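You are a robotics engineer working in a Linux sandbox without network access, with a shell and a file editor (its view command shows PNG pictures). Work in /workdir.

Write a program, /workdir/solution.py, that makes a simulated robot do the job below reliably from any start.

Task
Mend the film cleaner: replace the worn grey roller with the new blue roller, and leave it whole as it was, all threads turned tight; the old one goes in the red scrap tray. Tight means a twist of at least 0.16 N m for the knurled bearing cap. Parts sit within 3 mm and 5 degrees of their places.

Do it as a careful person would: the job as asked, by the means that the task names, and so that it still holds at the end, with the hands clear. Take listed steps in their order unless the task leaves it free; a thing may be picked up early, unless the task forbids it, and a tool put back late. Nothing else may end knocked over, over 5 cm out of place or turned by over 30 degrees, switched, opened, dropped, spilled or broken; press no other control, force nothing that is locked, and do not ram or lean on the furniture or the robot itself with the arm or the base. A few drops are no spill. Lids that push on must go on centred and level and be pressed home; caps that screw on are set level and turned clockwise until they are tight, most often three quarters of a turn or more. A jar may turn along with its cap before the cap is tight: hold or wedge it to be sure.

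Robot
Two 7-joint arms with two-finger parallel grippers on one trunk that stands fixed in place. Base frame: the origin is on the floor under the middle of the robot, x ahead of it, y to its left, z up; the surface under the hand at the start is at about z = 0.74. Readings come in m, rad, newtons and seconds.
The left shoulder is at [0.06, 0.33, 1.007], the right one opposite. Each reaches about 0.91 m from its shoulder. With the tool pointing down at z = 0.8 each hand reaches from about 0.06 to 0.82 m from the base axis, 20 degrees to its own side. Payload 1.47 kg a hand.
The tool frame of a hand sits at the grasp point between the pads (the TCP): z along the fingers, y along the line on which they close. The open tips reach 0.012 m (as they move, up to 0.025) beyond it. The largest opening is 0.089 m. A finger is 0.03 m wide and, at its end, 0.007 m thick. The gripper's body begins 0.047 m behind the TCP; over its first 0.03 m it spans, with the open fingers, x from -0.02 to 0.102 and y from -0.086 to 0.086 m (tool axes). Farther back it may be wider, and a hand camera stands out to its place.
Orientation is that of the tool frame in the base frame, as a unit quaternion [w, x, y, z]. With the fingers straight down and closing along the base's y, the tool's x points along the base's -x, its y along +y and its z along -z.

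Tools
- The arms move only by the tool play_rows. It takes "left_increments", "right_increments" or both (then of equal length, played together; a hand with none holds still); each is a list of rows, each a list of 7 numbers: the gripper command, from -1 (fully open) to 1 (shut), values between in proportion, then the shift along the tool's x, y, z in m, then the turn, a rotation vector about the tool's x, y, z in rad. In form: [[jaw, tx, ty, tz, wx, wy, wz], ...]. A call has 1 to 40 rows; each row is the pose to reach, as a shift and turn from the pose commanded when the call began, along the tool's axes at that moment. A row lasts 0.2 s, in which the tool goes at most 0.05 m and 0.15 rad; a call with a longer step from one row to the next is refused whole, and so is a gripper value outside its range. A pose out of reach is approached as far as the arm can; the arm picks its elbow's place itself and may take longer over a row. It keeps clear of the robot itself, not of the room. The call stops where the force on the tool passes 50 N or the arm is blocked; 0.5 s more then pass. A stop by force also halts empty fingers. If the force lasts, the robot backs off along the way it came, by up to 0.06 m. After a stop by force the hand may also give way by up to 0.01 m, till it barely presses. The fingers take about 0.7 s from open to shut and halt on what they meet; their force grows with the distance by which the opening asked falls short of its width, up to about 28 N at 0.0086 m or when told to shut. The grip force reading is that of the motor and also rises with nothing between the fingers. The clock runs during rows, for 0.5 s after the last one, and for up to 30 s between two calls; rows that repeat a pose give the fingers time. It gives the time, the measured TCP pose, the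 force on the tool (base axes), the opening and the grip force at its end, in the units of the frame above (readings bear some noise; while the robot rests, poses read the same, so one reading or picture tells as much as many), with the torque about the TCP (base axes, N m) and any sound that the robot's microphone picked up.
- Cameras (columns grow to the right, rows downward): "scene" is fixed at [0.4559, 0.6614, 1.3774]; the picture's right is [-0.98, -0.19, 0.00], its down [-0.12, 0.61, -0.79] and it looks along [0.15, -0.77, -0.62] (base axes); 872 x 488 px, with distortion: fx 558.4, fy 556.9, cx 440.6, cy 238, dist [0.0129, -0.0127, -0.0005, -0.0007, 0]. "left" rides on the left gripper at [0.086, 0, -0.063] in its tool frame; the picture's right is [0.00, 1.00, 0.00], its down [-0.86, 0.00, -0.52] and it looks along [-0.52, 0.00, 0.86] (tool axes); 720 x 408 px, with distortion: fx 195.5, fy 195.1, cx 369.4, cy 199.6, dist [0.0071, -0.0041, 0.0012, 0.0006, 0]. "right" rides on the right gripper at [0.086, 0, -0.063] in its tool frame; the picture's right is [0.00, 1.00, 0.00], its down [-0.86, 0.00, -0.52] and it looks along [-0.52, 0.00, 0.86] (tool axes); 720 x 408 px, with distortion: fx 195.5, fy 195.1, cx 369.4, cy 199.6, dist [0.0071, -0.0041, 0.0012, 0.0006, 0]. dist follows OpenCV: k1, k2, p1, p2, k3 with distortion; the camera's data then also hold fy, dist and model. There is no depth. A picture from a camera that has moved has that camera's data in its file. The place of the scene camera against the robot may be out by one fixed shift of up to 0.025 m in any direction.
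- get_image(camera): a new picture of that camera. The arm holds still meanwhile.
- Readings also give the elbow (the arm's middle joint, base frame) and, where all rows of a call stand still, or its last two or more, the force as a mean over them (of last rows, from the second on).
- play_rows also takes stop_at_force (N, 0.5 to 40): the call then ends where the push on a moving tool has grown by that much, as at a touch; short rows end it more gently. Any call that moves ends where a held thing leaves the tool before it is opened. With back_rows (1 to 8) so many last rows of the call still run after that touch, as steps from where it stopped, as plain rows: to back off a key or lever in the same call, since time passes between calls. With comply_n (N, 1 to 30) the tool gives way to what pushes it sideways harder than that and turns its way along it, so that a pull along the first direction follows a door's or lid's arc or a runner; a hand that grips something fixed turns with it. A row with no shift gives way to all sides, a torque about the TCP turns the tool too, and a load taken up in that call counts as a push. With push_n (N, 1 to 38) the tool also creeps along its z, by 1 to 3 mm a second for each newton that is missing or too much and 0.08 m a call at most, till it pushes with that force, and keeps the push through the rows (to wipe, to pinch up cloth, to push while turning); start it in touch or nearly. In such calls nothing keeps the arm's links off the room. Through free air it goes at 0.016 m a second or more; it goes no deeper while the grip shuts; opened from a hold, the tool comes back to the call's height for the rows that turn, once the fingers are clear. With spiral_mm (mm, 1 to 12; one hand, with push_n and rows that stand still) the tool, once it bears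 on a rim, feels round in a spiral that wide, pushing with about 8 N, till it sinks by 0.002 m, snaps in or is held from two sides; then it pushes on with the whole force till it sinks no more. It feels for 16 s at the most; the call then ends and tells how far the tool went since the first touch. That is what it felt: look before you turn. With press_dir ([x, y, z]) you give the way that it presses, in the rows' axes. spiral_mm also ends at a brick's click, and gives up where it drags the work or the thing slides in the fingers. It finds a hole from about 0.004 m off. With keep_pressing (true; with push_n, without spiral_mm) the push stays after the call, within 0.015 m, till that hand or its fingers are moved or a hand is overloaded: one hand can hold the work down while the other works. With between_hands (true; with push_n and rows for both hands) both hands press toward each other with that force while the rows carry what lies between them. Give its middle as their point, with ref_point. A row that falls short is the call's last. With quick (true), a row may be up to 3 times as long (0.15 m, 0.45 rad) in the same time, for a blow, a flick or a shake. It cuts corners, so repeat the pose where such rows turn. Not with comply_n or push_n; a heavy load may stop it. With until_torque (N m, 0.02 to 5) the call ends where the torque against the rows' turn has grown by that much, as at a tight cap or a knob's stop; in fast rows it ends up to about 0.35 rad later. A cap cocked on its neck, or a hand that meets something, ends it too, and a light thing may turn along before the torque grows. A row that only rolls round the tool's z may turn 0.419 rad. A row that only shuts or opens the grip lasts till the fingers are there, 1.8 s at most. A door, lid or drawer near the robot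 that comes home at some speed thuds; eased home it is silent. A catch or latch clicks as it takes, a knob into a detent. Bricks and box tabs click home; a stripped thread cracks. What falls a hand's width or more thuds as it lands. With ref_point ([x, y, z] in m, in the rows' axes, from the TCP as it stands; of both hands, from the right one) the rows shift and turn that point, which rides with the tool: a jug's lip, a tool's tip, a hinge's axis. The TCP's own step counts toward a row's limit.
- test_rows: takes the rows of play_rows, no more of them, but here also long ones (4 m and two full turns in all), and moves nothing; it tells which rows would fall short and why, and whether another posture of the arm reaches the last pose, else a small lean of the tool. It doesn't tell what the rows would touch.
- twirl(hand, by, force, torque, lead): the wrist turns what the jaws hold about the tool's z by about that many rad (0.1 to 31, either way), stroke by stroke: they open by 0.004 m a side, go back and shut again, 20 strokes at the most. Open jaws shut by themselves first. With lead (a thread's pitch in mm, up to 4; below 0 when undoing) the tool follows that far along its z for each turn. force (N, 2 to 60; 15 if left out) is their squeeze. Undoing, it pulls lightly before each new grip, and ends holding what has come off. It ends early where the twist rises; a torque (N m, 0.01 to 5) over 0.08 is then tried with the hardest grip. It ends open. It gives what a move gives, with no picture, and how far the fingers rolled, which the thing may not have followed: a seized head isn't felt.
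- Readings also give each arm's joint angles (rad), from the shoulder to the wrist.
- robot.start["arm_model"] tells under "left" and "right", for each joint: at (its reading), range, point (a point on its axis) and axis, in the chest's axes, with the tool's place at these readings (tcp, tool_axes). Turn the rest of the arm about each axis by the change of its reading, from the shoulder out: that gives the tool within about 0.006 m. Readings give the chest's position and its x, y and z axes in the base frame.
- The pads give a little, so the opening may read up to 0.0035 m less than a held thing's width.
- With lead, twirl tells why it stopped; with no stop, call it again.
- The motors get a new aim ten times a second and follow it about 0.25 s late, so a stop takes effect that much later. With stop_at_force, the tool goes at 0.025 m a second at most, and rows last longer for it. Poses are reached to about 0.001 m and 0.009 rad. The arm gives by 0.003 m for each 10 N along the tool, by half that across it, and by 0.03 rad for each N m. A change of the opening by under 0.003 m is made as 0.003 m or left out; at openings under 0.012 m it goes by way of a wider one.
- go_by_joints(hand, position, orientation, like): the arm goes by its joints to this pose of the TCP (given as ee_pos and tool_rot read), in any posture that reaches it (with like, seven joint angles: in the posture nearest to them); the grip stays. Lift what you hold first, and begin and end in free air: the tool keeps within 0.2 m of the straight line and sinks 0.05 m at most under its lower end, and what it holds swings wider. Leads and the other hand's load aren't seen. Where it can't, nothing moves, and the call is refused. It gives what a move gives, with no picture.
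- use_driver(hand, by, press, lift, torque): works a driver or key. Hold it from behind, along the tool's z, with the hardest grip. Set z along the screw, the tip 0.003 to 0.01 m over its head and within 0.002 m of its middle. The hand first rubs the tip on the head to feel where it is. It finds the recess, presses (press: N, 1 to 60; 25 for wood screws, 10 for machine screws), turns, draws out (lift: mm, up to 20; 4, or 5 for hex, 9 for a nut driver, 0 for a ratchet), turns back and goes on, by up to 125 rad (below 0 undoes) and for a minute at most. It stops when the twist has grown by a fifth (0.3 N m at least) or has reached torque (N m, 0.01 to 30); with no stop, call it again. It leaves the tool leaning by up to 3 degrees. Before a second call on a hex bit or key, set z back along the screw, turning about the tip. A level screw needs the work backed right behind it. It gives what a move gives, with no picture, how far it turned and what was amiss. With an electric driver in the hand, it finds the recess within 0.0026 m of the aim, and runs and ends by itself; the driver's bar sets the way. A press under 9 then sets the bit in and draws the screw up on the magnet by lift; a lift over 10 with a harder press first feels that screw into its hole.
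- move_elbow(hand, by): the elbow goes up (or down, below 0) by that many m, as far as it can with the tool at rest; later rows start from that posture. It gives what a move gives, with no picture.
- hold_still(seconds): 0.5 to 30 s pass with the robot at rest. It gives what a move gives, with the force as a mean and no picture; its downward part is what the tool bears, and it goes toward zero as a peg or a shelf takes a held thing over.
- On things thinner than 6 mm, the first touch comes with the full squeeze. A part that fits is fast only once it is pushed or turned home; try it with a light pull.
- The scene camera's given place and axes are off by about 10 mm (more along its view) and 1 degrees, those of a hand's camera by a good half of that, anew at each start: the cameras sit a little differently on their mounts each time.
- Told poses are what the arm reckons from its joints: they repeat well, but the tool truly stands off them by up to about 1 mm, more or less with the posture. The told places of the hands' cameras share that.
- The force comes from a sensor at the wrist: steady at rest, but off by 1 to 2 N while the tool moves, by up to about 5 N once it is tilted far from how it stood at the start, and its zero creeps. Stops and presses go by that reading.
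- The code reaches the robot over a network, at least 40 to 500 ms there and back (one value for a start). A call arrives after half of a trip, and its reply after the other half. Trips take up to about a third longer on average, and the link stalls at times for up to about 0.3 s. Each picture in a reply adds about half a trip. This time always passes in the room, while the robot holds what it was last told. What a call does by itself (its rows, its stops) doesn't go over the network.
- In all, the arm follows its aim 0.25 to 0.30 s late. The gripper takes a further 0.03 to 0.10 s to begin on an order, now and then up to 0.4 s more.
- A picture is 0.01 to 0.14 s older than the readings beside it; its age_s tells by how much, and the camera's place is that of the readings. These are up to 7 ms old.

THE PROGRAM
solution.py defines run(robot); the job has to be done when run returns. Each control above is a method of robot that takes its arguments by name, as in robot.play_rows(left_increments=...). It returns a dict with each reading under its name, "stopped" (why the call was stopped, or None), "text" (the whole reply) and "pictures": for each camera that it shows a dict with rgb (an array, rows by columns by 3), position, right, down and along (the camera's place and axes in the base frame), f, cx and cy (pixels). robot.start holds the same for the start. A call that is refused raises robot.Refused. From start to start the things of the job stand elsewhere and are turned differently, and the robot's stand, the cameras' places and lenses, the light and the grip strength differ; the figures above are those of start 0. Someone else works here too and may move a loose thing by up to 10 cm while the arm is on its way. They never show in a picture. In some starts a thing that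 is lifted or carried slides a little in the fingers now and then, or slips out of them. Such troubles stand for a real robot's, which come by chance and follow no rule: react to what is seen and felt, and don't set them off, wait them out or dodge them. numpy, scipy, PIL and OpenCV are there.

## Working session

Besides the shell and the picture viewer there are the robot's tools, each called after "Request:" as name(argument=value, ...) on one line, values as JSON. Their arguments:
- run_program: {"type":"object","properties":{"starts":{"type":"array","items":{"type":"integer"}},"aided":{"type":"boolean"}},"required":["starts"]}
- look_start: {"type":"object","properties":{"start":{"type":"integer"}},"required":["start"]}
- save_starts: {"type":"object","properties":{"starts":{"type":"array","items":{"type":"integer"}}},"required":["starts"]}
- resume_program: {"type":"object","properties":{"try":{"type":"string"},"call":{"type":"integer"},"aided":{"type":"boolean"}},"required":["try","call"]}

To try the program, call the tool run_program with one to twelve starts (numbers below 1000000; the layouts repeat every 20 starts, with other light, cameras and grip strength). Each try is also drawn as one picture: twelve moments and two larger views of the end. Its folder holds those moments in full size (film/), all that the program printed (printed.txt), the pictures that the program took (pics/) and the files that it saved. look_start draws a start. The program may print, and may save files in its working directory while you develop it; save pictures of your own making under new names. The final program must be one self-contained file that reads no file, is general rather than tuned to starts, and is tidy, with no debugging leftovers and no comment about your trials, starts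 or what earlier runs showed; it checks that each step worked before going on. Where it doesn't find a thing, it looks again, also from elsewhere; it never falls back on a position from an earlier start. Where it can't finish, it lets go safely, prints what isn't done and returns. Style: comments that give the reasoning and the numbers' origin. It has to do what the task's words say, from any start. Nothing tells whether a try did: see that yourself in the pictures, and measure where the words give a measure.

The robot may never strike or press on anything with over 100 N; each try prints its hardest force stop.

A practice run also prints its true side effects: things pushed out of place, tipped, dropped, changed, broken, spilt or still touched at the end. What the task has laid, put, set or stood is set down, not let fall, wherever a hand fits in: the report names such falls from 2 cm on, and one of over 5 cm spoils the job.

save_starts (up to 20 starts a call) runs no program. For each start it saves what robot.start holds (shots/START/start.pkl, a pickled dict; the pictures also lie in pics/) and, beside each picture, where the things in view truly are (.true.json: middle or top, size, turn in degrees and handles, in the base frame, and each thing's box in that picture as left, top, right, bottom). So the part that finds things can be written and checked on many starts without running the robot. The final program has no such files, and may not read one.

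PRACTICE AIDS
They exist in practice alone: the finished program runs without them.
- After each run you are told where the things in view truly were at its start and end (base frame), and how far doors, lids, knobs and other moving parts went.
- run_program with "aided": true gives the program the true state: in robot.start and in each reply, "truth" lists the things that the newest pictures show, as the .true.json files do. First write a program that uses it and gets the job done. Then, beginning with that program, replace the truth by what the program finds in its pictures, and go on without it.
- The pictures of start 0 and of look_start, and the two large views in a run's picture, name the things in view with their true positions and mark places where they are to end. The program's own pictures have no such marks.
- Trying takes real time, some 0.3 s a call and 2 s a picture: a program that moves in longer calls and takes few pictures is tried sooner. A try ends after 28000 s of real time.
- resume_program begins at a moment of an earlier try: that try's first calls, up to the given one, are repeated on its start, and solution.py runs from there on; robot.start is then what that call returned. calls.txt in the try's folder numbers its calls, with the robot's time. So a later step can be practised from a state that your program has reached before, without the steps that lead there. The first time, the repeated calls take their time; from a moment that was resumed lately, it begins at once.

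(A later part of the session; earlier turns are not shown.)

View /workdir/w/h.png

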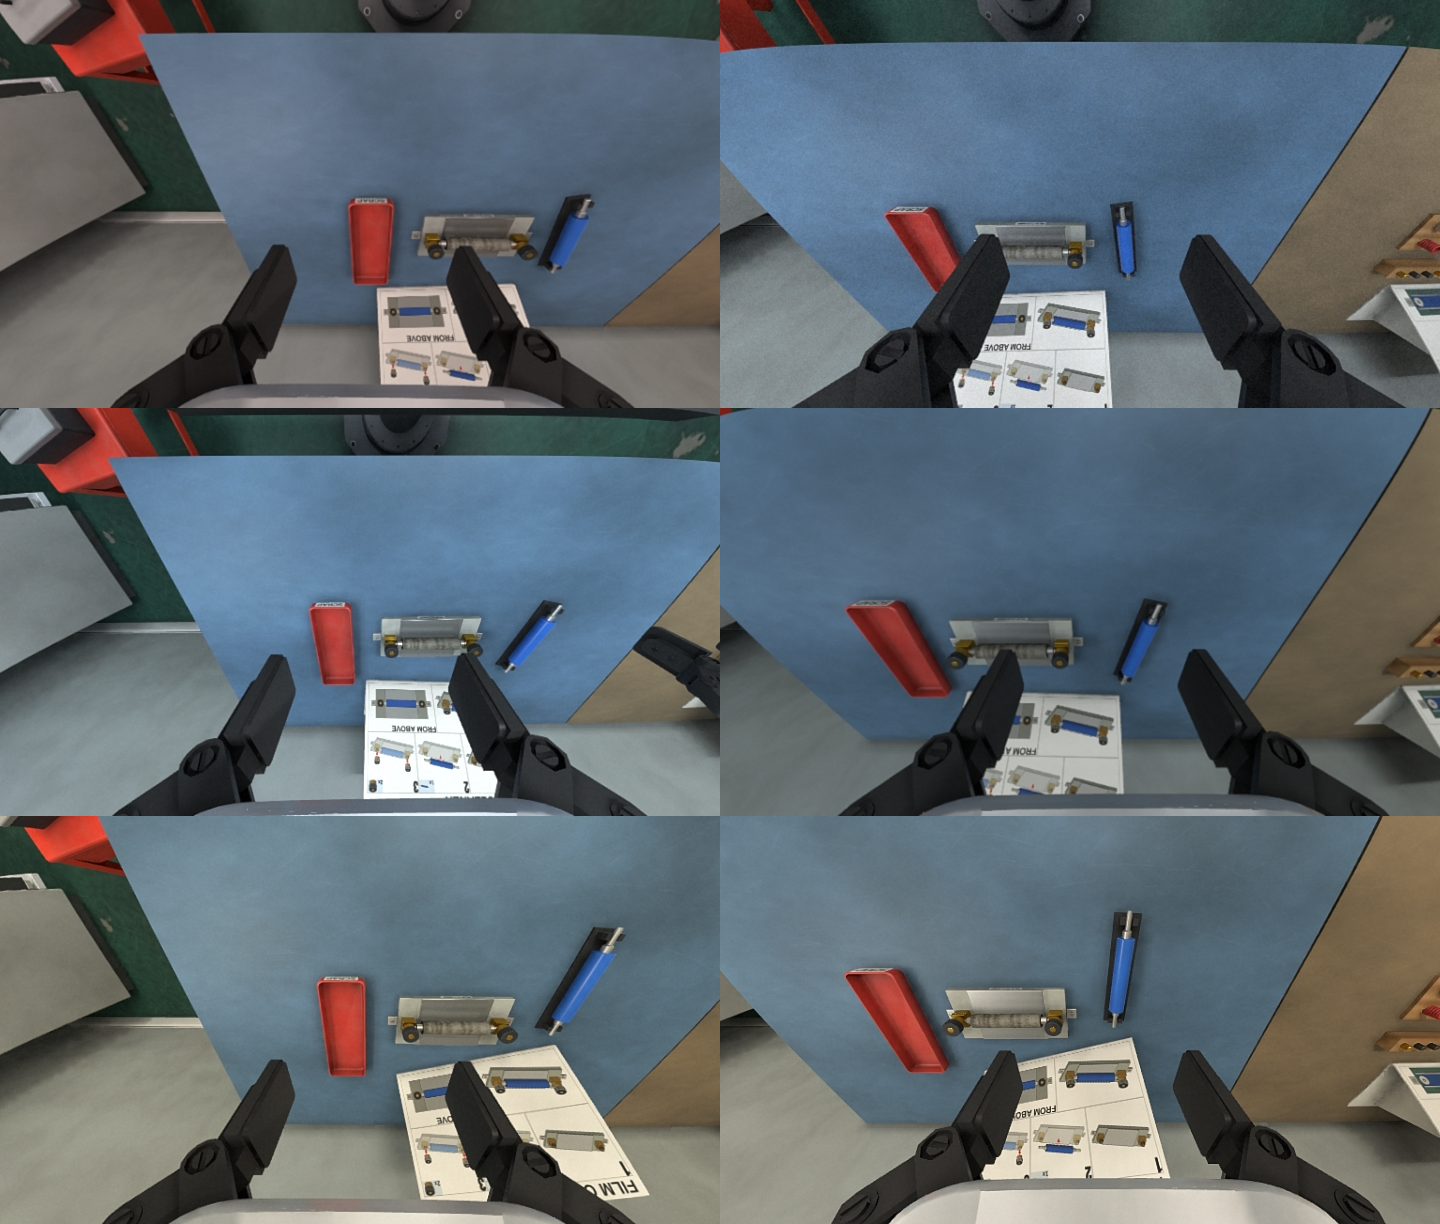

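```bash
cd /workdir; cat > w/base.py <<'E'
import numpy as np, pickle, time
from scipy.spatial.transform import Rotation as Rot

def quat_R(q):
    return Rot.from_quat([q[1], q[2], q[3], q[0]]).as_matrix()
def down(yaw=0.0, pitch=0.0, roll=0.0):
    return Rot.from_euler('z', yaw).as_matrix() @ np.diag([-1.0, 1.0, -1.0]) @ Rot.from_euler('yx', [pitch, roll]).as_matrix()
def jaw_of(w):
    return float(np.clip(1 - 2 * w / 0.089, -1, 1))
class Rig:
    def __init__(s, robot):
        s.robot = robot; s.last = robot.start; s.n = 0
        s.jaw = {h: (-1.0 if robot.start[h+'_width'] > 0.08 else (1.0 if robot.start[h+'_grip_force'] > 5 else jaw_of(robot.start[h+'_width']))) for h in ('left', 'right')}
    def call(s, name, **k):
        r = getattr(s.robot, name)(**k)
        if 'left_ee_pos' in r: s.last = r
        return r
    def pose(s, h):
        return np.array(s.last[h + '_ee_pos']), quat_R(s.last[h + '_tool_rot'])
    def rows(s, h, rows, **k):
        return s.call('play_rows', **{h + '_increments': [[float(x) for x in r] for r in rows]}, **k)
    def move(s, h, p=None, R=None, jaw=None, step=0.03, hold=0, **k):
        p0, R0 = s.pose(h)
        if jaw is not None: s.jaw[h] = jaw
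        d = np.zeros(3) if p is None else R0.T @ (np.array(p) - p0)
        w = np.zeros(3) if R is None else Rot.from_matrix(R0.T @ R).as_rotvec()
        n = int(max(1, np.ceil(np.linalg.norm(d) / step), np.ceil(np.linalg.norm(w) / 0.13)))
        rows = [[s.jaw[h], *(d * i / n), *(w * i / n)] for i in range(1, n + 1)]
        rows += [rows[-1]] * hold
        return s.rows(h, rows, **k)
    def grip(s, h, jaw, n=2, **k):
        s.jaw[h] = jaw
        return s.rows(h, [[jaw, 0, 0, 0, 0, 0, 0]] * n, **k)
    def show(s, h, tag=''):
        r = s.last
        R = quat_R(r[h+'_tool_rot'])
        print(tag, 't', r['time'], h, r[h + '_ee_pos'], 'rv', np.round(Rot.from_matrix(R @ down().T).as_rotvec(), 3), 'F', r[h + '_ft_force'], 'T', r[h + '_torque'], 'w', r[h + '_width'], 'g', r[h + '_grip_force'], 'j7', r[h+'_joint angles'][6], 'stop', r['stopped'])
    def pic(s, cam, tag):
        r = s.call('get_image', camera=cam)
        p = dict(r['pictures'][cam]); p['reading'] = {k: v for k, v in s.last.items() if k not in ('pictures', 'arm_model')}; p['truth'] = r.get('truth'); p['cam'] = cam
        pickle.dump(p, open(f'p_{s.n:02d}_{tag}.pkl', 'wb')); s.n += 1
        return r
def things(r, name):
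    return [t for t in r['truth'] if t['name'] == name and 'centre' in t]
E
cat > w/e1.py <<'E'
def run(robot):
    g = Rig(robot)
    print(robot.start['truth'])
    tr = robot.start['truth']
    caps = sorted([np.array(t['centre']) for t in things(robot.start, 'knurled bearing cap')], key=lambda c: -c[1])
    c = caps[0]; h = 'left'
    r = g.move(h, c + [0, 0, 0.08], down()); print(r['text']); print(r.keys(), r['pictures'].keys())
    r = g.pic(h, 'above'); print(r['text']); print(r.keys())
    g.move(h, c + [-0.0, 0, 0.035], down()); g.pic(h, 'near')
    g.move(h, c + [0.0, 0, 0.035], down(-1.2)); g.pic(h, 'near2')
    g.move(h, c + [0.0, 0, 0.035], down(0), jaw=jaw_of(0.06)); g.show(h)
    g.move(h, c + [0.0, 0, 0.018], down(0), stop_at_force=5); g.show(h)
    g.move(h, c + [0.0, 0, 0.018], down(0), hold=2); g.show(h)
    g.pic(h, 'at')
    g.grip(h, 1, 3); g.show(h, 'shut')
    g.pic(h, 'shut')
    for i in range(6):
        r = g.rows(h, [[1, 0, 0, 0, 0, 0, -0.05]] * 3); g.show(h, 'turn')
    for i in range(4):
        r = g.rows(h, [[1, 0, 0, 0, 0, 0, -0.3]] * 3); g.show(h, 'turn')
    print(r['text'])
    r = g.pic(h, 'turned'); print(r['truth'])
    r = g.call('twirl', hand=h, by=-6.28, force=20, lead=-1.5); print(r['text']); print(r.keys())
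    r = g.pic(h, 'twirled'); print(r['truth'])
E
cat w/base.py w/e1.py > solution.py
```

```text
(no output)
```

Request:
run_program(starts=[0], aided=true)

```text
start 0: the program ran to its end; ended at 50 s after 25 calls; force stops 0; side effects: none; picture: runs/002_start0/film.png
truly, at the start (base frame, m): new blue roller middle [0.609, 0.217, 0.764], turned -33.0 degrees; knurled bearing cap middle [0.58, 0.09, 0.794], turned -90.0 degrees; knurled bearing cap middle [0.58, -0.12, 0.794], turned -90.0 degrees; worn grey roller middle [0.58, -0.015, 0.773], turned -90.0 degrees; red scrap tray top [0.61, -0.27, 0.744], turned 180.0 degrees; red scrap tray middle [0.61, -0.27, 0.754], turned 180.0 degrees; roller rest middle [0.609, 0.218, 0.753], turned -33.0 degrees
truly, at the end (base frame, m): new blue roller middle [0.609, 0.217, 0.764], turned -33.0 degrees; knurled bearing cap middle [0.58, 0.09, 0.795], turned -4.0 degrees; knurled bearing cap middle [0.58, -0.12, 0.794], turned -90.0 degrees; worn grey roller middle [0.58, -0.015, 0.773], turned -90.0 degrees; red scrap tray top [0.61, -0.27, 0.744], turned 180.0 degrees; roller rest middle [0.609, 0.218, 0.753], turned -33.0 degrees; leaflet middle [0.869, 0.04, 0.873], turned -98.0 degrees; red scrap tray middle [0.61, -0.27, 0.754], turned 180.0 degrees
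, {'name': 'red scrap tray', 'centre': [0.61, -0.27, 0.754], 'size': [0.28, 0.1, 0.028], 'yaw': 180.0, 'tilt': 0, 'foot_top_z': [0.74, 0.768]}]
time: 49.5
left_ee_pos: [0.5802, 0.0908, 0.8138]
left_tool_rot: [0.001, 0.733, 0.68, 0.001]
left_ft_force: [-0.1, 0.2, -0.2]
left_mean force: [0.12, 0.17, -0.14]
left_torque: [-0.03, 0.0, -0.01]
left_width: 0.0517
left_grip_force: 0.1
left_joint angles: [-0.377, 0.822, 1.005, 1.742, -0.799, 1.042, 2.417]
left_elbow: [0.2939, 0.3749, 1.1859]
right_ee_pos: [0.4281, -0.1756, 1.0176]
right_tool_rot: [0.0, 0.0, 1.0, 0.0]
right_ft_force: [-0.2, 0.1, 0.1]
right_mean force: [-0.06, -0.04, 0.2]
right_torque: [-0.02, -0.02, 0.0]
right_width: 0.0887
right_grip_force: 0.1
right_joint angles: [1.433, -0.447, -0.878, 2.155, -0.351, 1.3, -2.436]
right_elbow: [0.087, -0.4311, 1.2859]
chest position: [0.0001, 0.0002, 1.0069]
chest axes: [[1.0, 0.0, 0.0], [0.0, 1.0, 0.0], [0.0, 0.0, 1.0]]
fingers rolled: -6.283
strokes: 3
dict_keys(['stopped', 'text', 'time', 'left_ee_pos', 'left_tool_rot', 'left_ft_force', 'left_mean force', 'left_torque', 'left_width', 'left_grip_force', 'left_joint angles', 'left_elbow', 'right_ee_pos', 'right_tool_rot', 'right_ft_force', 'right_mean force', 'right_torque', 'right_width', 'right_grip_force', 'right_joint angles', 'right_elbow', 'chest position', 'chest axes', 'fingers rolled', 'strokes', 'truth', 'pictures'])
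[{'name': 'new blue roller', 'centre': [0.609, 0.217, 0.764], 'size': [0.238, 0.032, 0.032], 'yaw': -33.0, 'tilt': 15, 'foot_top_z': [0.744, 0.783]}, {'name': 'knurled bearing cap', 'centre': [0.58, 0.09, 0.795], 'size': [0.035, 0.035, 0.03], 'yaw': -4.0, 'tilt': 0, 'foot_top_z': [0.78, 0.81]}, {'name': 'knurled bearing cap', 'centre': [0.58, -0.12, 0.794], 'size': [0.035, 0.035, 0.03], 'yaw': -90.0, 'tilt': 0, 'foot_top_z': [0.779, 0.809]}, {'name': 'worn grey roller', 'centre': [0.58, -0.015, 0.773], 'size': [0.238, 0.032, 0.032], 'yaw': -90.0, 'tilt': 0, 'foot_top_z': [0.757, 0.789]}, {'name': 'red scrap tray', 'top': [0.61, -0.27, 0.744], 'size': [0.27, 0.09], 'yaw': 180.0}, {'name': 'roller rest', 'centre': [0.609, 0.218, 0.753], 'size': [0.23, 0.05, 0.026], 'yaw': -33.0, 'tilt': 0, 'foot_top_z': [0.74, 0.766]}, {'name': 'leaflet', 'centre': [0.869, 0.04, 0.873], 'size': [0.42, 0.193, 0.265], 'yaw': -98.0, 'tilt': 0, 'foot_top_z': [0.74, 1.005]}, {'name': 'red scrap tray', 'centre': [0.61, -0.27, 0.754], 'size': [0.28, 0.1, 0.028], 'yaw': 180.0, 'tilt': 0, 'foot_top_z': [0.74, 0.768]}]
```

```bash
cd /workdir; ls -R runs/002_start0 | head -70; cut -c1-260 runs/002_start0/printed.txt | grep -v '^right_\|^chest\|elbow' | head -70; cat runs/002_start0/calls.txt | cut -c1-150
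```

```text
runs/002_start0:
calls.txt
film
film.png
p_00_above.pkl
p_01_near.pkl
p_02_near2.pkl
p_03_at.pkl
p_04_shut.pkl
p_05_turned.pkl
p_06_twirled.pkl
pics
printed.txt
solution.py

runs/002_start0/film:
00_0s.png
01_6s.png
02_6s.png
03_11s.png
04_11s.png
05_16s.png
06_16s.png
07_22s.png
08_22s.png
09_49s.png
10_49s.png
11_50s.png

runs/002_start0/pics:
000_left.json
000_left.png
000_right.json
000_right.png
000_scene.json
000_scene.png
002_left.json
002_left.png
004_left.json
004_left.png
007_left.json
007_left.png
011_left.json
011_left.png
014_left.json
014_left.png
027_left.json
027_left.png
030_left.json
030_left.png
[{'name': 'new blue roller', 'centre': [0.609, 0.217, 0.764], 'size': [0.238, 0.032, 0.032], 'yaw': -33.0, 'tilt': 15, 'foot_top_z': [0.744, 0.783]}, {'name': 'knurled bearing cap', 'centre': [0.58, 0.09, 0.794], 'size': [0.035, 0.035, 0.03], 'yaw': -90.0, 'ti
time: 2.4
left_ee_pos: [0.58, 0.0903, 0.874]
left_tool_rot: [0.0, -0.001, 1.0, 0.001]
left_ft_force: [0.1, 0.0, 0.2]
left_torque: [0.01, 0.0, 0.0]
left_width: 0.0887
left_grip_force: 0.0
left_joint angles: [1.037, 0.546, -0.726, 1.726, 0.414, 1.03, -2.974]
left joints allow a turn about the tool's z of: [0.175, -6.283]
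taken
dict_keys(['stopped', 'text', 'taken', 'truth', 'pictures'])
 t 8.6 left [0.5776, 0.0883, 0.8293] rv [ 0.004 -0.002  0.   ] F [-0.5, -0.1, 0.0] T [0.01, -0.06, 0.0] w 0.06 g 0.1 j7 -1.99 stop None
 t 9.9 left [0.5803, 0.0901, 0.8117] rv [ 0.004 -0.002  0.   ] F [0.0, -0.2, 0.0] T [0.02, 0.0, 0.0] w 0.06 g 0.1 j7 -1.998 stop None
 t 11.1 left [0.5803, 0.0898, 0.8119] rv [-0.008  0.006  0.   ] F [0.1, -0.1, 0.0] T [0.02, 0.02, -0.01] w 0.06 g 0.1 j7 -2.002 stop None
shut t 12.8 left [0.5804, 0.0904, 0.812] rv [-0.004  0.006  0.   ] F [-1.6, 2.5, 0.4] T [0.01, -0.01, -0.03] w 0.0348 g 27.5 j7 -2.002 stop None
turn t 14.1 left [0.5804, 0.0904, 0.812] rv [-0.004  0.006  0.04 ] F [-0.7, 3.0, 0.6] T [-0.05, 0.02, -0.29] w 0.0348 g 28.0 j7 -1.962 stop None
turn t 15.2 left [0.5804, 0.0904, 0.812] rv [-0.006  0.006  0.096] F [-1.1, 3.3, 0.8] T [-0.04, -0.03, -0.26] w 0.0348 g 27.9 j7 -1.908 stop None
turn t 16.4 left [0.5804, 0.0904, 0.812] rv [-0.006  0.004  0.142] F [-1.4, 3.0, 0.2] T [-0.02, -0.03, -0.28] w 0.0348 g 27.9 j7 -1.861 stop None
turn t 17.6 left [0.5804, 0.0904, 0.812] rv [-0.004  0.006  0.194] F [-1.1, 3.1, 0.5] T [-0.04, 0.01, -0.24] w 0.0348 g 28.1 j7 -1.808 stop None
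turn t 18.8 left [0.5804, 0.0905, 0.812] rv [-0.004  0.004  0.243] F [-1.4, 2.9, 0.6] T [-0.02, -0.02, -0.22] w 0.0348 g 27.7 j7 -1.759 stop None
turn t 20.0 left [0.5804, 0.0905, 0.812] rv [-0.004  0.004  0.293] F [-1.4, 3.2, 0.7] T [-0.05, -0.04, -0.16] w 0.0348 g 27.8 j7 -1.709 stop None
turn t 21.2 left [0.5803, 0.0905, 0.8121] rv [-0.004  0.002  0.601] F [-1.3, 3.1, 0.4] T [-0.07, 0.01, -0.04] w 0.0348 g 27.7 j7 -1.4 stop None
turn t 22.4 left [0.5803, 0.0905, 0.8122] rv [-0.004  0.002  0.9  ] F [-1.8, 3.3, 0.7] T [-0.04, -0.04, -0.03] w 0.0348 g 27.9 j7 -1.101 stop None
turn t 23.6 left [0.5802, 0.0905, 0.8122] rv [-0.004  0.002  1.198] F [-1.6, 3.4, 0.9] T [-0.03, -0.06, -0.04] w 0.0348 g 28.0 j7 -0.799 stop None
turn t 24.7 left [0.5802, 0.0907, 0.8123] rv [-0.004  0.002  1.499] F [-1.7, 3.2, 1.0] T [0.03, -0.07, -0.03] w 0.0348 g 27.7 j7 -0.501 stop None
time: 24.7
left_ee_pos: [0.5802, 0.0907, 0.8123]
left_tool_rot: [-0.001, -0.681, 0.732, -0.002]
left_ft_force: [-1.7, 3.2, 1.0]
left_mean force: [-1.58, 3.19, 0.86]
left_torque: [0.03, -0.07, -0.03]
left_width: 0.0348
left_grip_force: 27.7
left_joint angles: [-0.553, 1.503, 1.644, 1.689, -1.494, 1.634, -0.501]
left joints allow a turn about the tool's z of: [2.443, -3.491]
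[{'name': 'new blue roller', 'centre': [0.609, 0.217, 0.764], 'size': [0.238, 0.032, 0.032], 'yaw': -33.0, 'tilt': 15, 'foot_top_z': [0.744, 0.783]}, {'name': 'knurled bearing cap', 'centre': [0.58, 0.09, 0.794], 'size': [0.035, 0.035, 0.03], 'yaw': -4.0, 'til
time: 49.5
left_ee_pos: [0.5802, 0.0908, 0.8138]
left_tool_rot: [0.001, 0.733, 0.68, 0.001]
left_ft_force: [-0.1, 0.2, -0.2]
left_mean force: [0.12, 0.17, -0.14]
left_torque: [-0.03, 0.0, -0.01]
left_width: 0.0517
left_grip_force: 0.1
left_joint angles: [-0.377, 0.822, 1.005, 1.742, -0.799, 1.042, 2.417]
fingers rolled: -6.283
strokes: 3
[{'name': 'new blue roller', 'centre': [0.609, 0.217, 0.764], 'size': [0.238, 0.032, 0.032], 'yaw': -33.0, 'tilt': 15, 'foot_top_z': [0.744, 0.783]}, {'name': 'knurled bearing cap', 'centre': [0.58, 0.09, 0.795], 'size': [0.035, 0.035, 0.03], 'yaw': -4.0, 'til
1 2.4 s play_rows
2 2.5 s get_image
3 3.5 s play_rows
4 3.5 s get_image
5 6.2 s play_rows
6 6.2 s get_image
7 8.6 s play_rows
8 9.9 s play_rows
9 11.1 s play_rows
10 11.2 s get_image
11 12.8 s play_rows
12 12.8 s get_image
13 14.1 s play_rows
14 15.2 s play_rows
15 16.4 s play_rows
16 17.6 s play_rows
17 18.8 s play_rows
18 20.0 s play_rows
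19 21.2 s play_rows
20 22.4 s play_rows
21 23.6 s play_rows
22 24.7 s play_rows
23 24.8 s get_image
24 49.5 s twirl
25 49.5 s get_image
```

```bash
cd /workdir; cat > w/mont.py <<'E'
import sys,pickle,numpy as np,cv2
# usage: mont.py out cols scale x0,y0,x1,y1|- files...
out,cols,sc,crop=sys.argv[1],int(sys.argv[2]),float(sys.argv[3]),sys.argv[4]
ims=[]
for f in sys.argv[5:]:
    im=pickle.load(open(f,'rb'))['rgb'][:,:,::-1] if f.endswith('pkl') else cv2.imread(f)
    if crop!='-':
        x0,y0,x1,y1=map(int,crop.split(',')); im=im[y0:y1,x0:x1]
    im=cv2.resize(np.ascontiguousarray(im),None,fx=sc,fy=sc,interpolation=cv2.INTER_CUBIC if sc>1 else cv2.INTER_AREA)
    cv2.putText(im,'/'.join(f.split('/')[-3:])[-40:],(3,12),0,0.4,(0,255,255),1)
    ims.append(im)
H=max(i.shape[0] for i in ims);W=max(i.shape[1] for i in ims)
ims=[np.pad(i,((0,H-i.shape[0]),(0,W-i.shape[1]),(0,0))) for i in ims]
while len(ims)%cols: ims.append(ims[0]*0)
cv2.imwrite(out,np.vstack([np.hstack(ims[i:i+cols]) for i in range(0,len(ims),cols)]))
E
python3 w/mont.py w/m.png 2 2 160,110,580,380 runs/002_start0/p_0[0124]*.pkl
```

```text
(no output)
```

View /workdir/w/m.png

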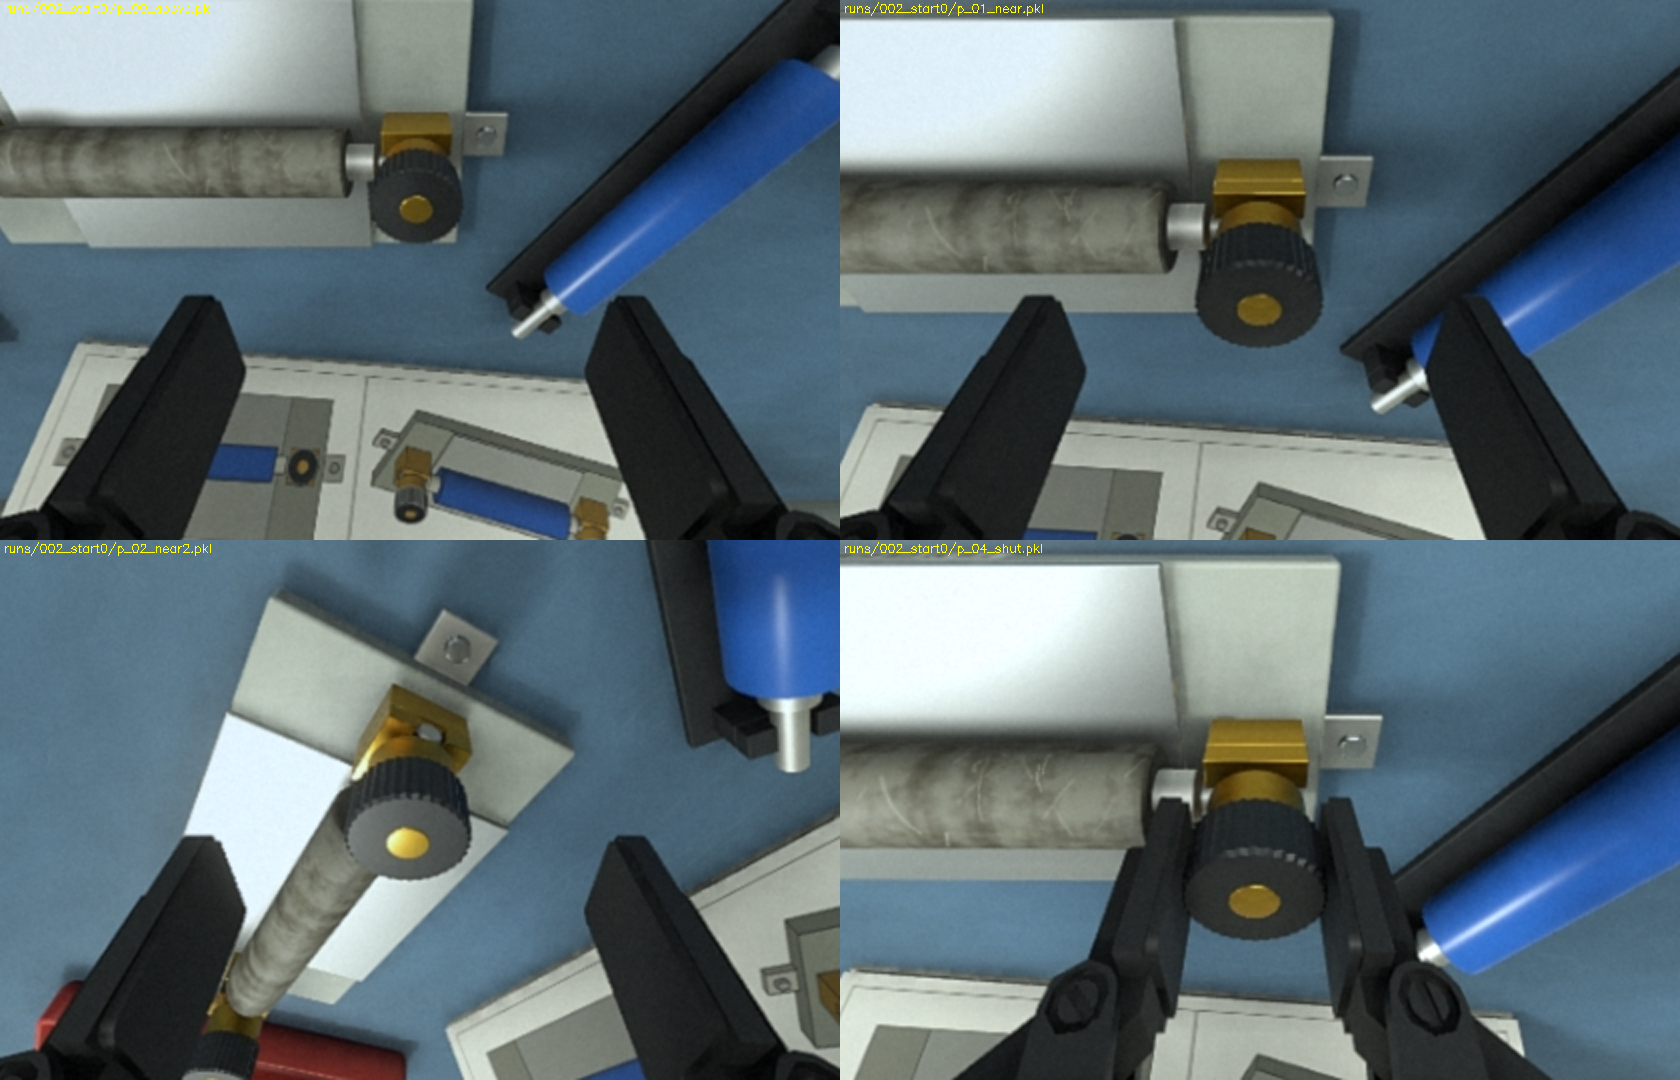

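```bash
cd /workdir; cat >> w/base.py <<'E'
def extra(r):
    return {k: v for k, v in r.items() if not k.startswith(('left_', 'right_', 'chest')) and k not in ('text', 'truth', 'pictures')}
def tshow(r, *names):
    for t in r.get('truth') or []:
        if 'centre' in t and any(n in t['name'] for n in names): print('   ', t['name'], t['centre'], t['yaw'], t['tilt'], t['foot_top_z'])
E
cat > w/e2.py <<'E'
def run(robot):
    g = Rig.__new__(Rig); g.robot = robot; g.n = 0
    g.last = robot.hold_still(seconds=0.5); g.jaw = {'left': jaw_of(0.052), 'right': -1}
    h = 'left'
    for i in range(10):
        r = g.call('twirl', hand=h, by=-3.14, force=20, lead=-1.5); print(extra(r)); g.show(h)
        r2 = g.pic(h, 'tw'); tshow(r2, 'cap')
        if r[h + '_width'] < 0.04: break
    g.jaw[h] = 1
    p, R = g.pose(h)
    g.move(h, p + [0, 0, 0.03], stop_at_force=8); g.show(h, 'lift')
    tshow(g.pic(h, 'lifted'), 'cap')
    g.pic('scene', 'lifted')
    g.move(h, p + [0.03, 0, 0.05], down(0.8)); g.show(h, 'lift')
    tshow(g.pic(h, 'lifted'), 'cap')
E
cat w/base.py w/e2.py > solution.py
```

```text
(no output)
```

Request:
resume_program(try="002_start0", call=24, aided=true)

```text
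start 0: the program ran to its end; ended at 148 s after 14 calls; force stops 0; side effects: fc cap0 is still touched; picture: runs/003_start0/film.png
truly, at the start (base frame, m): new blue roller middle [0.609, 0.217, 0.764], turned -33.0 degrees; knurled bearing cap middle [0.58, 0.09, 0.794], turned -90.0 degrees; knurled bearing cap middle [0.58, -0.12, 0.794], turned -90.0 degrees; worn grey roller middle [0.58, -0.015, 0.773], turned -90.0 degrees; red scrap tray top [0.61, -0.27, 0.744], turned 180.0 degrees; red scrap tray middle [0.61, -0.27, 0.754], turned 180.0 degrees; roller rest middle [0.609, 0.218, 0.753], turned -33.0 degrees
truly, at the end (base frame, m): new blue roller middle [0.609, 0.217, 0.764], turned -33.0 degrees; knurled bearing cap middle [0.593, 0.093, 0.841], turned -19.0 degrees; knurled bearing cap middle [0.58, -0.12, 0.794], turned -90.0 degrees; worn grey roller middle [0.58, -0.015, 0.773], turned -90.0 degrees; red scrap tray top [0.61, -0.27, 0.744], turned 180.0 degrees; roller rest middle [0.609, 0.218, 0.753], turned -33.0 degrees; leaflet middle [0.869, 0.04, 0.873], turned -98.0 degrees; red scrap tray middle [0.61, -0.27, 0.754], turned 180.0 degrees
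{'stopped': None, 'time': 69.4, 'fingers rolled': -3.142, 'strokes': 2}
 t 69.4 left [0.5805, 0.0906, 0.8153] rv [ 0.004 -0.002 -0.603] F [0.3, -0.1, -0.2] T [0.01, 0.05, 0.0] w 0.0517 g 0.0 j7 3.03 stop None
    knurled bearing cap [0.58, 0.09, 0.796] 175.0 0 [0.781, 0.811]
    knurled bearing cap [0.58, -0.12, 0.794] -90.0 0 [0.779, 0.809]
{'stopped': None, 'time': 98.1, 'fingers rolled': -3.142, 'strokes': 3}
 t 98.1 left [0.5804, 0.0905, 0.8166] rv [ 0.002  0.    -0.601] F [0.2, 0.3, 0.1] T [-0.05, 0.03, 0.0] w 0.0517 g 0.1 j7 2.765 stop None
    knurled bearing cap [0.58, 0.09, 0.797] -5.0 0 [0.782, 0.812]
    knurled bearing cap [0.58, -0.12, 0.794] -90.0 0 [0.779, 0.809]
{'stopped': None, 'time': 126.8, 'fingers rolled': -3.142, 'strokes': 3}
 t 126.8 left [0.5802, 0.0908, 0.8178] rv [ 0.     0.004 -0.603] F [0.2, 0.0, 0.2] T [-0.01, 0.03, 0.01] w 0.0517 g 0.1 j7 2.745 stop None
    knurled bearing cap [0.58, 0.09, 0.798] 175.0 0 [0.783, 0.813]
    knurled bearing cap [0.58, -0.12, 0.794] -90.0 0 [0.779, 0.809]
{'stopped': 'it has come off its thread and is still held', 'time': 143.0, 'fingers rolled': -2.443, 'strokes': 2}
 t 143.0 left [0.5813, 0.0907, 0.8241] rv [ 0.     0.    -0.255] F [0.2, -0.2, -0.4] T [0.02, 0.03, 0.0] w 0.0348 g 27.7 j7 3.061 stop it has come off its thread and is still held
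    knurled bearing cap [0.58, 0.09, 0.803] -45.0 0 [0.788, 0.818]
    knurled bearing cap [0.58, -0.12, 0.794] -90.0 0 [0.779, 0.809]
lift t 144.8 left [0.5808, 0.0907, 0.8546] rv [ 0.     0.    -0.255] F [0.4, -0.2, -0.5] T [0.02, 0.07, 0.0] w 0.0348 g 28.0 j7 3.068 stop None
    knurled bearing cap [0.58, 0.09, 0.834] -45.0 0 [0.819, 0.849]
    knurled bearing cap [0.58, -0.12, 0.794] -90.0 0 [0.779, 0.809]
lift t 147.4 left [0.5942, 0.0927, 0.8619] rv [-0.002  0.004  0.188] F [0.2, -0.1, -0.7] T [0.01, 0.04, 0.01] w 0.0348 g 27.9 j7 3.058 stop None
    knurled bearing cap [0.593, 0.093, 0.841] -19.0 0 [0.826, 0.856]
    knurled bearing cap [0.58, -0.12, 0.794] -90.0 0 [0.779, 0.809]
```

```bash
cd /workdir; python3 w/mont.py w/m.png 2 3.5 260,110,480,340 runs/003_start0/p_04*.pkl runs/003_start0/p_06*.pkl;  python3 w/mont.py w/m2.png 1 1.5 - runs/003_start0/p_05*.pkl
```

```text
(no output)
```

View /workdir/w/m.png

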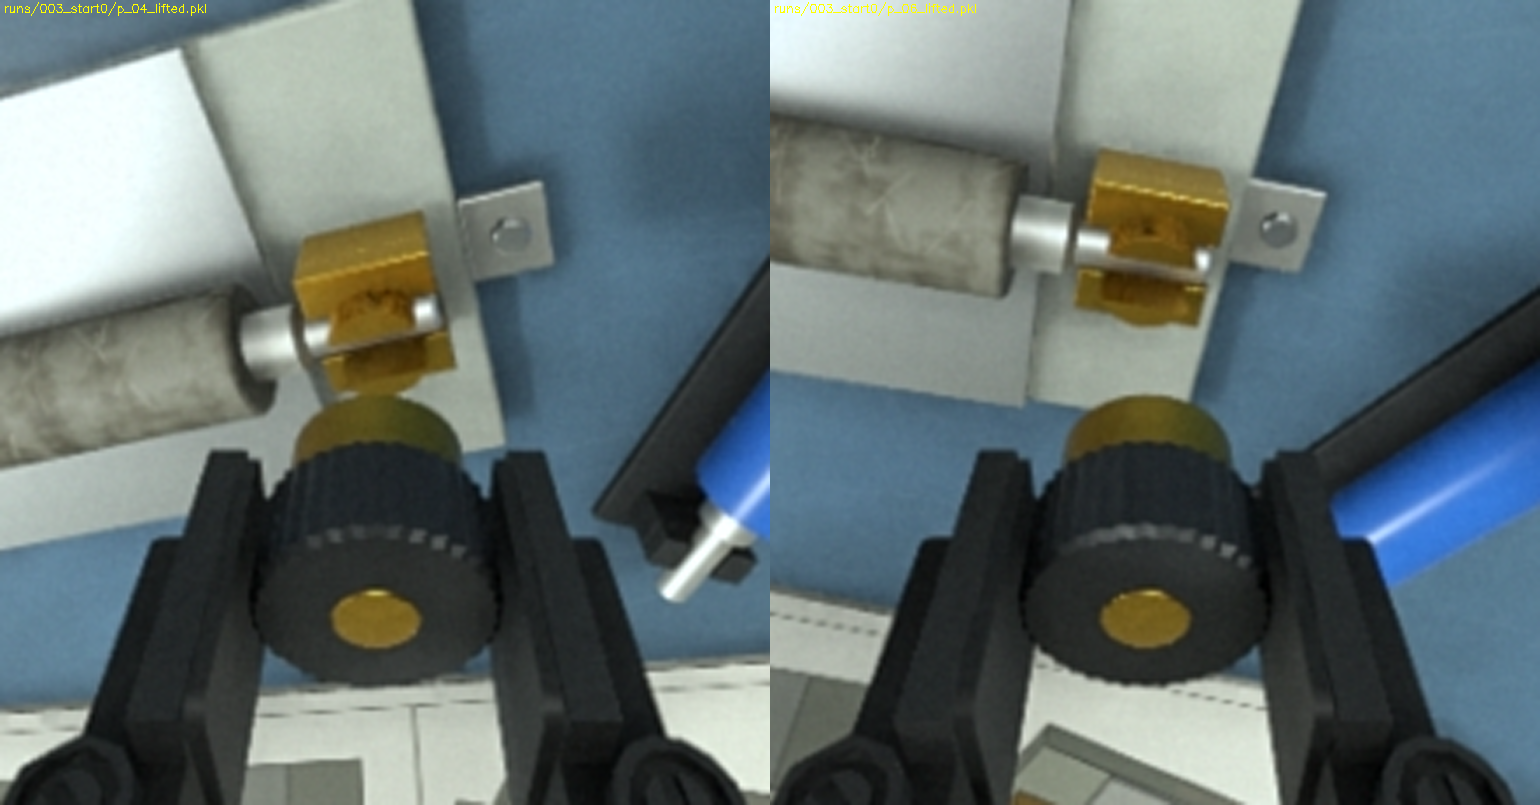

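View /workdir/w/m2.png

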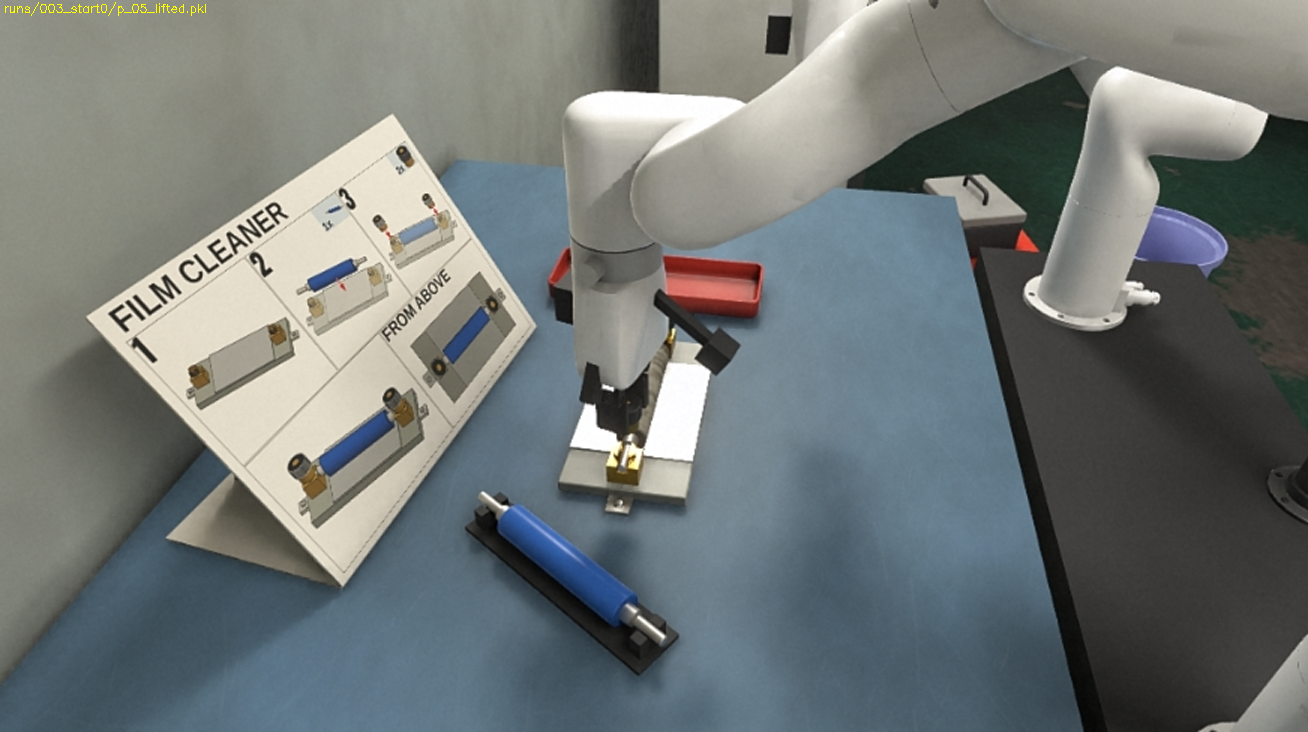

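```bash
cd /workdir; cat >> w/base.py <<'E'
class Rig2(Rig):
    def __init__(s, robot, resume=False):
        s.robot = robot; s.n = 0
        s.last = robot.hold_still(seconds=0.5) if resume else robot.start
        r = s.last
        s.jaw = {h: (-1.0 if r[h+'_width'] > 0.08 else (1.0 if r[h+'_grip_force'] > 5 else jaw_of(r[h+'_width']))) for h in ('left', 'right')}
        s.cmd = {h: s.pose(h) for h in ('left', 'right')}
    def sync(s, h):
        s.cmd[h] = s.pose(h)
    def rows(s, h, rows, **k):
        r = Rig.rows(s, h, rows, **k)
        p, R = s.cmd[h]; l = np.array(rows[-1], float)
        s.jaw[h] = l[0]
        s.cmd[h] = (p + R @ l[1:4], R @ Rot.from_rotvec(l[4:]).as_matrix())
        if r['stopped'] or 'push_n' in k or 'comply_n' in k: s.sync(h)
        return r
    def move(s, h, p=None, R=None, jaw=None, step=0.03, hold=0, **k):
        p0, R0 = s.cmd[h]
        if jaw is not None: s.jaw[h] = jaw
        d = np.zeros(3) if p is None else R0.T @ (np.array(p) - p0)
        w = np.zeros(3) if R is None else Rot.from_matrix(R0.T @ R).as_rotvec()
        n = int(max(1, np.ceil(np.linalg.norm(d) / step), np.ceil(np.linalg.norm(w) / 0.13)))
        rows = [[s.jaw[h], *(d * i / n), *(w * i / n)] for i in range(1, n + 1)]
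        rows += [rows[-1]] * hold
        return s.rows(h, rows, **k)
    def show(s, h, tag=''):
        r = s.last; p, R = s.pose(h); pc, Rc = s.cmd[h]
        print(f"{tag:8s} t{r['time']:.0f} {h[0]}", r[h + '_ee_pos'], 'e', np.round((p - pc) * 1e3, 1), np.round(Rot.from_matrix(R @ Rc.T).as_rotvec() * 1e3).astype(int), 'F', r.get(h + '_mean force', r[h + '_ft_force']), 'T', r[h + '_torque'], 'w', r[h + '_width'], 'g', r[h + '_grip_force'], 'j7', r[h+'_joint angles'][6], r['stopped'] or '')
E
cat > w/e3.py <<'E'
def run(robot):
    g = Rig2(robot)
    caps = sorted([np.array(t['centre']) for t in things(robot.start, 'knurled bearing cap')], key=lambda c: -c[1])
    grey = np.array(things(robot.start, 'worn grey roller')[0]['centre'])
    for h, c, y0 in (('left', caps[0], 0.3), ('right', caps[1], -0.3 - np.pi)):
        sg = 1 if h == 'left' else -1
        g.move(h, c + [0, 0, 0.1], down(y0 / 2), jaw=jaw_of(0.06)); g.show(h, 'above')
        g.move(h, c + [0, 0, 0.06], down(y0)); g.show(h, 'above')
        g.move(h, c + [0, 0, 0.018], hold=2); g.show(h, 'at')
        g.call('hold_still', seconds=1); g.show(h, 'still')
        op = jaw_of(0.046)
        for k in range(9):
            g.grip(h, 1, 3); g.show(h, 'shut')
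            g.rows(h, [[1, 0, 0, 0, 0, 0, -np.pi * i / 8] for i in range(1, 9)] + [[1, 0, 0, -0.0025, 0, 0, -np.pi]] * 4); g.show(h, 'turned')
            if g.last[h + '_mean force'][2] > -2: break
            g.rows(h, [[1, 0, 0, 0.00175, 0, 0, 0]] * 2 + [[op, 0, 0, 0.00175, 0, 0, 0]] * 2 + [[op, 0, 0, 0.00175, 0, 0, np.pi * i / 8] for i in range(1, 9)]); g.show(h, 'back')
        p, R = g.cmd[h]
        g.move(h, p + [0, 0, 0.02], stop_at_force=5); g.show(h, 'lift')
        spot = np.array([c[0] - 0.13, c[1] - sg * 0.04, 0])
        g.move(h, spot + [0, 0, p[2] + 0.02]); g.show(h, 'over')
        g.move(h, spot + [0, 0, 0.78]); g.show(h, 'low')
        g.move(h, spot + [0, 0, 0.765], step=0.002, stop_at_force=3); g.show(h, 'touch')
        g.call('hold_still', seconds=1); g.show(h, 'still')
        g.grip(h, jaw_of(0.055), 2); g.show(h, 'open')
        g.move(h, spot + [0, 0, 0.85]); g.show(h, 'up')
        tshow(g.pic(h, 'parked'), 'cap')
        g.move(h, [0.42, sg * 0.3, 0.95], down(sg * np.pi / 2)); g.show(h, 'away')
        print(g.last[h + '_joint angles'])
    h = 'right'
    g.move(h, grey + [0, 0, 0.08], down(-np.pi / 2)); g.show(h, 'above')
    g.pic(h, 'grey')
    g.move(h, grey + [0, 0, 0.012]); g.show(h, 'at')
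    g.grip(h, 1, 3); g.show(h, 'shut')
    g.pic(h, 'greyheld')
    p, R = g.cmd[h]
    g.move(h, p + [0, 0, 0.002], hold=3); g.show(h, 'up2')
    for d in ([1, 0], [-1, 0], [2, 0], [-2, 0], [0, 2], [0, 4], [0, 5], [0, -2], [0, -4], [0, -5], [0, 0]):
        g.move(h, p + [d[0] / 1e3, d[1] / 1e3, 0.002], hold=3); g.show(h, str(d))
    g.move(h, p + [0, 0, 0.04], stop_at_force=8); g.show(h, 'lift')
    g.call('hold_still', seconds=1); g.show(h, 'still')
    tshow(g.pic(h, 'greyup'), 'grey')
E
cat w/base.py w/e3.py > solution.py
```

```text
(no output)
```

Request:
run_program(starts=[0], aided=true)

```text
start 0: the program ran to its end; ended at 119 s after 65 calls; force stops 1, the hardest at 55 N; side effects: fc worn is still touched; picture: runs/004_start0/film.png
truly, at the start (base frame, m): new blue roller middle [0.609, 0.217, 0.764], turned -33.0 degrees; knurled bearing cap middle [0.58, 0.09, 0.794], turned -90.0 degrees; knurled bearing cap middle [0.58, -0.12, 0.794], turned -90.0 degrees; worn grey roller middle [0.58, -0.015, 0.773], turned -90.0 degrees; red scrap tray top [0.61, -0.27, 0.744], turned 180.0 degrees; red scrap tray middle [0.61, -0.27, 0.754], turned 180.0 degrees; roller rest middle [0.609, 0.218, 0.753], turned -33.0 degrees
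truly, at the end (base frame, m): new blue roller middle [0.609, 0.217, 0.764], turned -33.0 degrees; knurled bearing cap middle [0.448, 0.05, 0.755], turned -88.0 degrees; knurled bearing cap middle [0.58, -0.12, 0.795], turned 130.0 degrees; worn grey roller middle [0.58, -0.015, 0.781], turned -90.0 degrees; red scrap tray top [0.61, -0.27, 0.744], turned 180.0 degrees; roller rest middle [0.609, 0.218, 0.753], turned -33.0 degrees; red scrap tray middle [0.61, -0.27, 0.754], turned 180.0 degrees; leaflet middle [0.869, 0.04, 0.873], turned -98.0 degrees
47 g 0.1 j7 -1.279 
at       t98 r [0.5804, -0.0154, 0.7854] e [ 0.4 -0.4  0.4] [ 1 -1  1] F [0.2, -0.2, 0.2] T [0.03, 0.01, 0.0] w 0.0547 g 0.1 j7 -1.325 
shut     t99 r [0.5799, -0.0155, 0.7849] e [-0.1 -0.5 -0.1] [ 1 -1  1] F [-0.16, -0.02, 0.16] T [0.03, -0.01, 0.02] w 0.0315 g 27.6 j7 -1.325 
up2      t100 r [0.5797, -0.0154, 0.7861] e [-0.3 -0.4 -0.9] [0 0 1] F [0.05, 0.04, -2.44] T [0.01, -0.02, 0.0] w 0.0315 g 28.3 j7 -1.325 
[1, 0]   t102 r [0.5802, -0.0151, 0.7863] e [-0.8 -0.1 -0.7] [0 0 1] F [-2.03, -0.33, -1.86] T [-0.03, 0.0, -0.01] w 0.0315 g 27.8 j7 -1.323 
[-1, 0]  t103 r [0.5794, -0.0154, 0.7866] e [ 0.4 -0.4 -0.4] [ 1 -1  1] F [0.11, -0.04, -2.57] T [-0.01, -0.01, 0.0] w 0.0315 g 28.1 j7 -1.323 
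[2, 0]   t105 r [0.5803, -0.0149, 0.7849] e [-1.7  0.1 -2.1] [1 4 3] F [-3.09, -0.53, -2.0] T [0.07, 0.01, 0.0] w 0.0315 g 28.2 j7 -1.323 
[-2, 0]  t106 r [0.5796, -0.0154, 0.7866] e [ 1.6 -0.4 -0.4] [ 1 -4  3] F [2.1, 0.2, -2.76] T [0.05, -0.06, 0.01] w 0.0315 g 27.9 j7 -1.323 
[0, 2]   t107 r [0.5799, -0.0138, 0.7855] e [-0.1 -0.8 -1.5] [0 0 3] F [-0.26, -1.59, -2.46] T [0.0, 0.0, 0.04] w 0.0315 g 28.0 j7 -1.319 
[0, 4]   t109 r [0.58, -0.0138, 0.7855] e [ 0.  -2.8 -1.5] [-1  1  3] F [-2.61, -4.78, -1.23] T [0.0, 0.01, 0.11] w 0.0315 g 27.7 j7 -1.319 
[0, 5]   t110 r [0.58, -0.0138, 0.7855] e [ 0.  -3.8 -1.5] [-1  1  3] F [-3.02, -6.05, -0.93] T [0.05, 0.05, 0.13] w 0.0315 g 27.6 j7 -1.319 
[0, -2]  t112 r [0.5803, -0.0167, 0.786] e [ 0.3  0.3 -1. ] [3 0 0] F [-0.97, 0.73, -2.54] T [-0.01, -0.06, -0.04] w 0.0315 g 27.2 j7 -1.325 
[0, -4]  t113 r [0.5801, -0.0168, 0.7862] e [ 0.1  2.2 -0.8] [ 4 -1  1] F [-0.86, 3.24, -2.78] T [0.05, -0.02, -0.04] w 0.0315 g 27.7 j7 -1.326 
[0, -5]  t114 r [0.5799, -0.0169, 0.7863] e [-0.1  3.1 -0.7] [ 4 -1  3] F [-0.76, 4.37, -3.03] T [0.07, -0.03, -0.03] w 0.0315 g 27.8 j7 -1.33 
[0, 0]   t116 r [0.58, -0.0154, 0.7865] e [ 0.  -0.4 -0.5] [ 0 -3  1] F [-1.03, -0.25, -2.37] T [0.01, -0.01, 0.0] w 0.0315 g 27.7 j7 -1.319 
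lift     t117 r [0.58, -0.0155, 0.7934] e [0. 0. 0.] [0 0 0] F [-1.0, -0.1, -3.9] T [-0.11, 0.0, -0.12] w 0.0315 g 28.2 j7 -1.309 stopped in row 1 (right hand): the force on the tool changed by as much as was asked; the commanded pose now lies on the row's line, as far along as the tool got
still    t119 r [0.58, -0.0154, 0.7932] e [ 0.   0.1 -0.2] [-1  1  0] F [-0.54, 0.36, -3.76] T [-0.08, -0.01, 0.01] w 0.0315 g 28.3 j7 -1.307 
    worn grey roller [0.58, -0.015, 0.781] -90.0 9 [0.755, 0.807]
```

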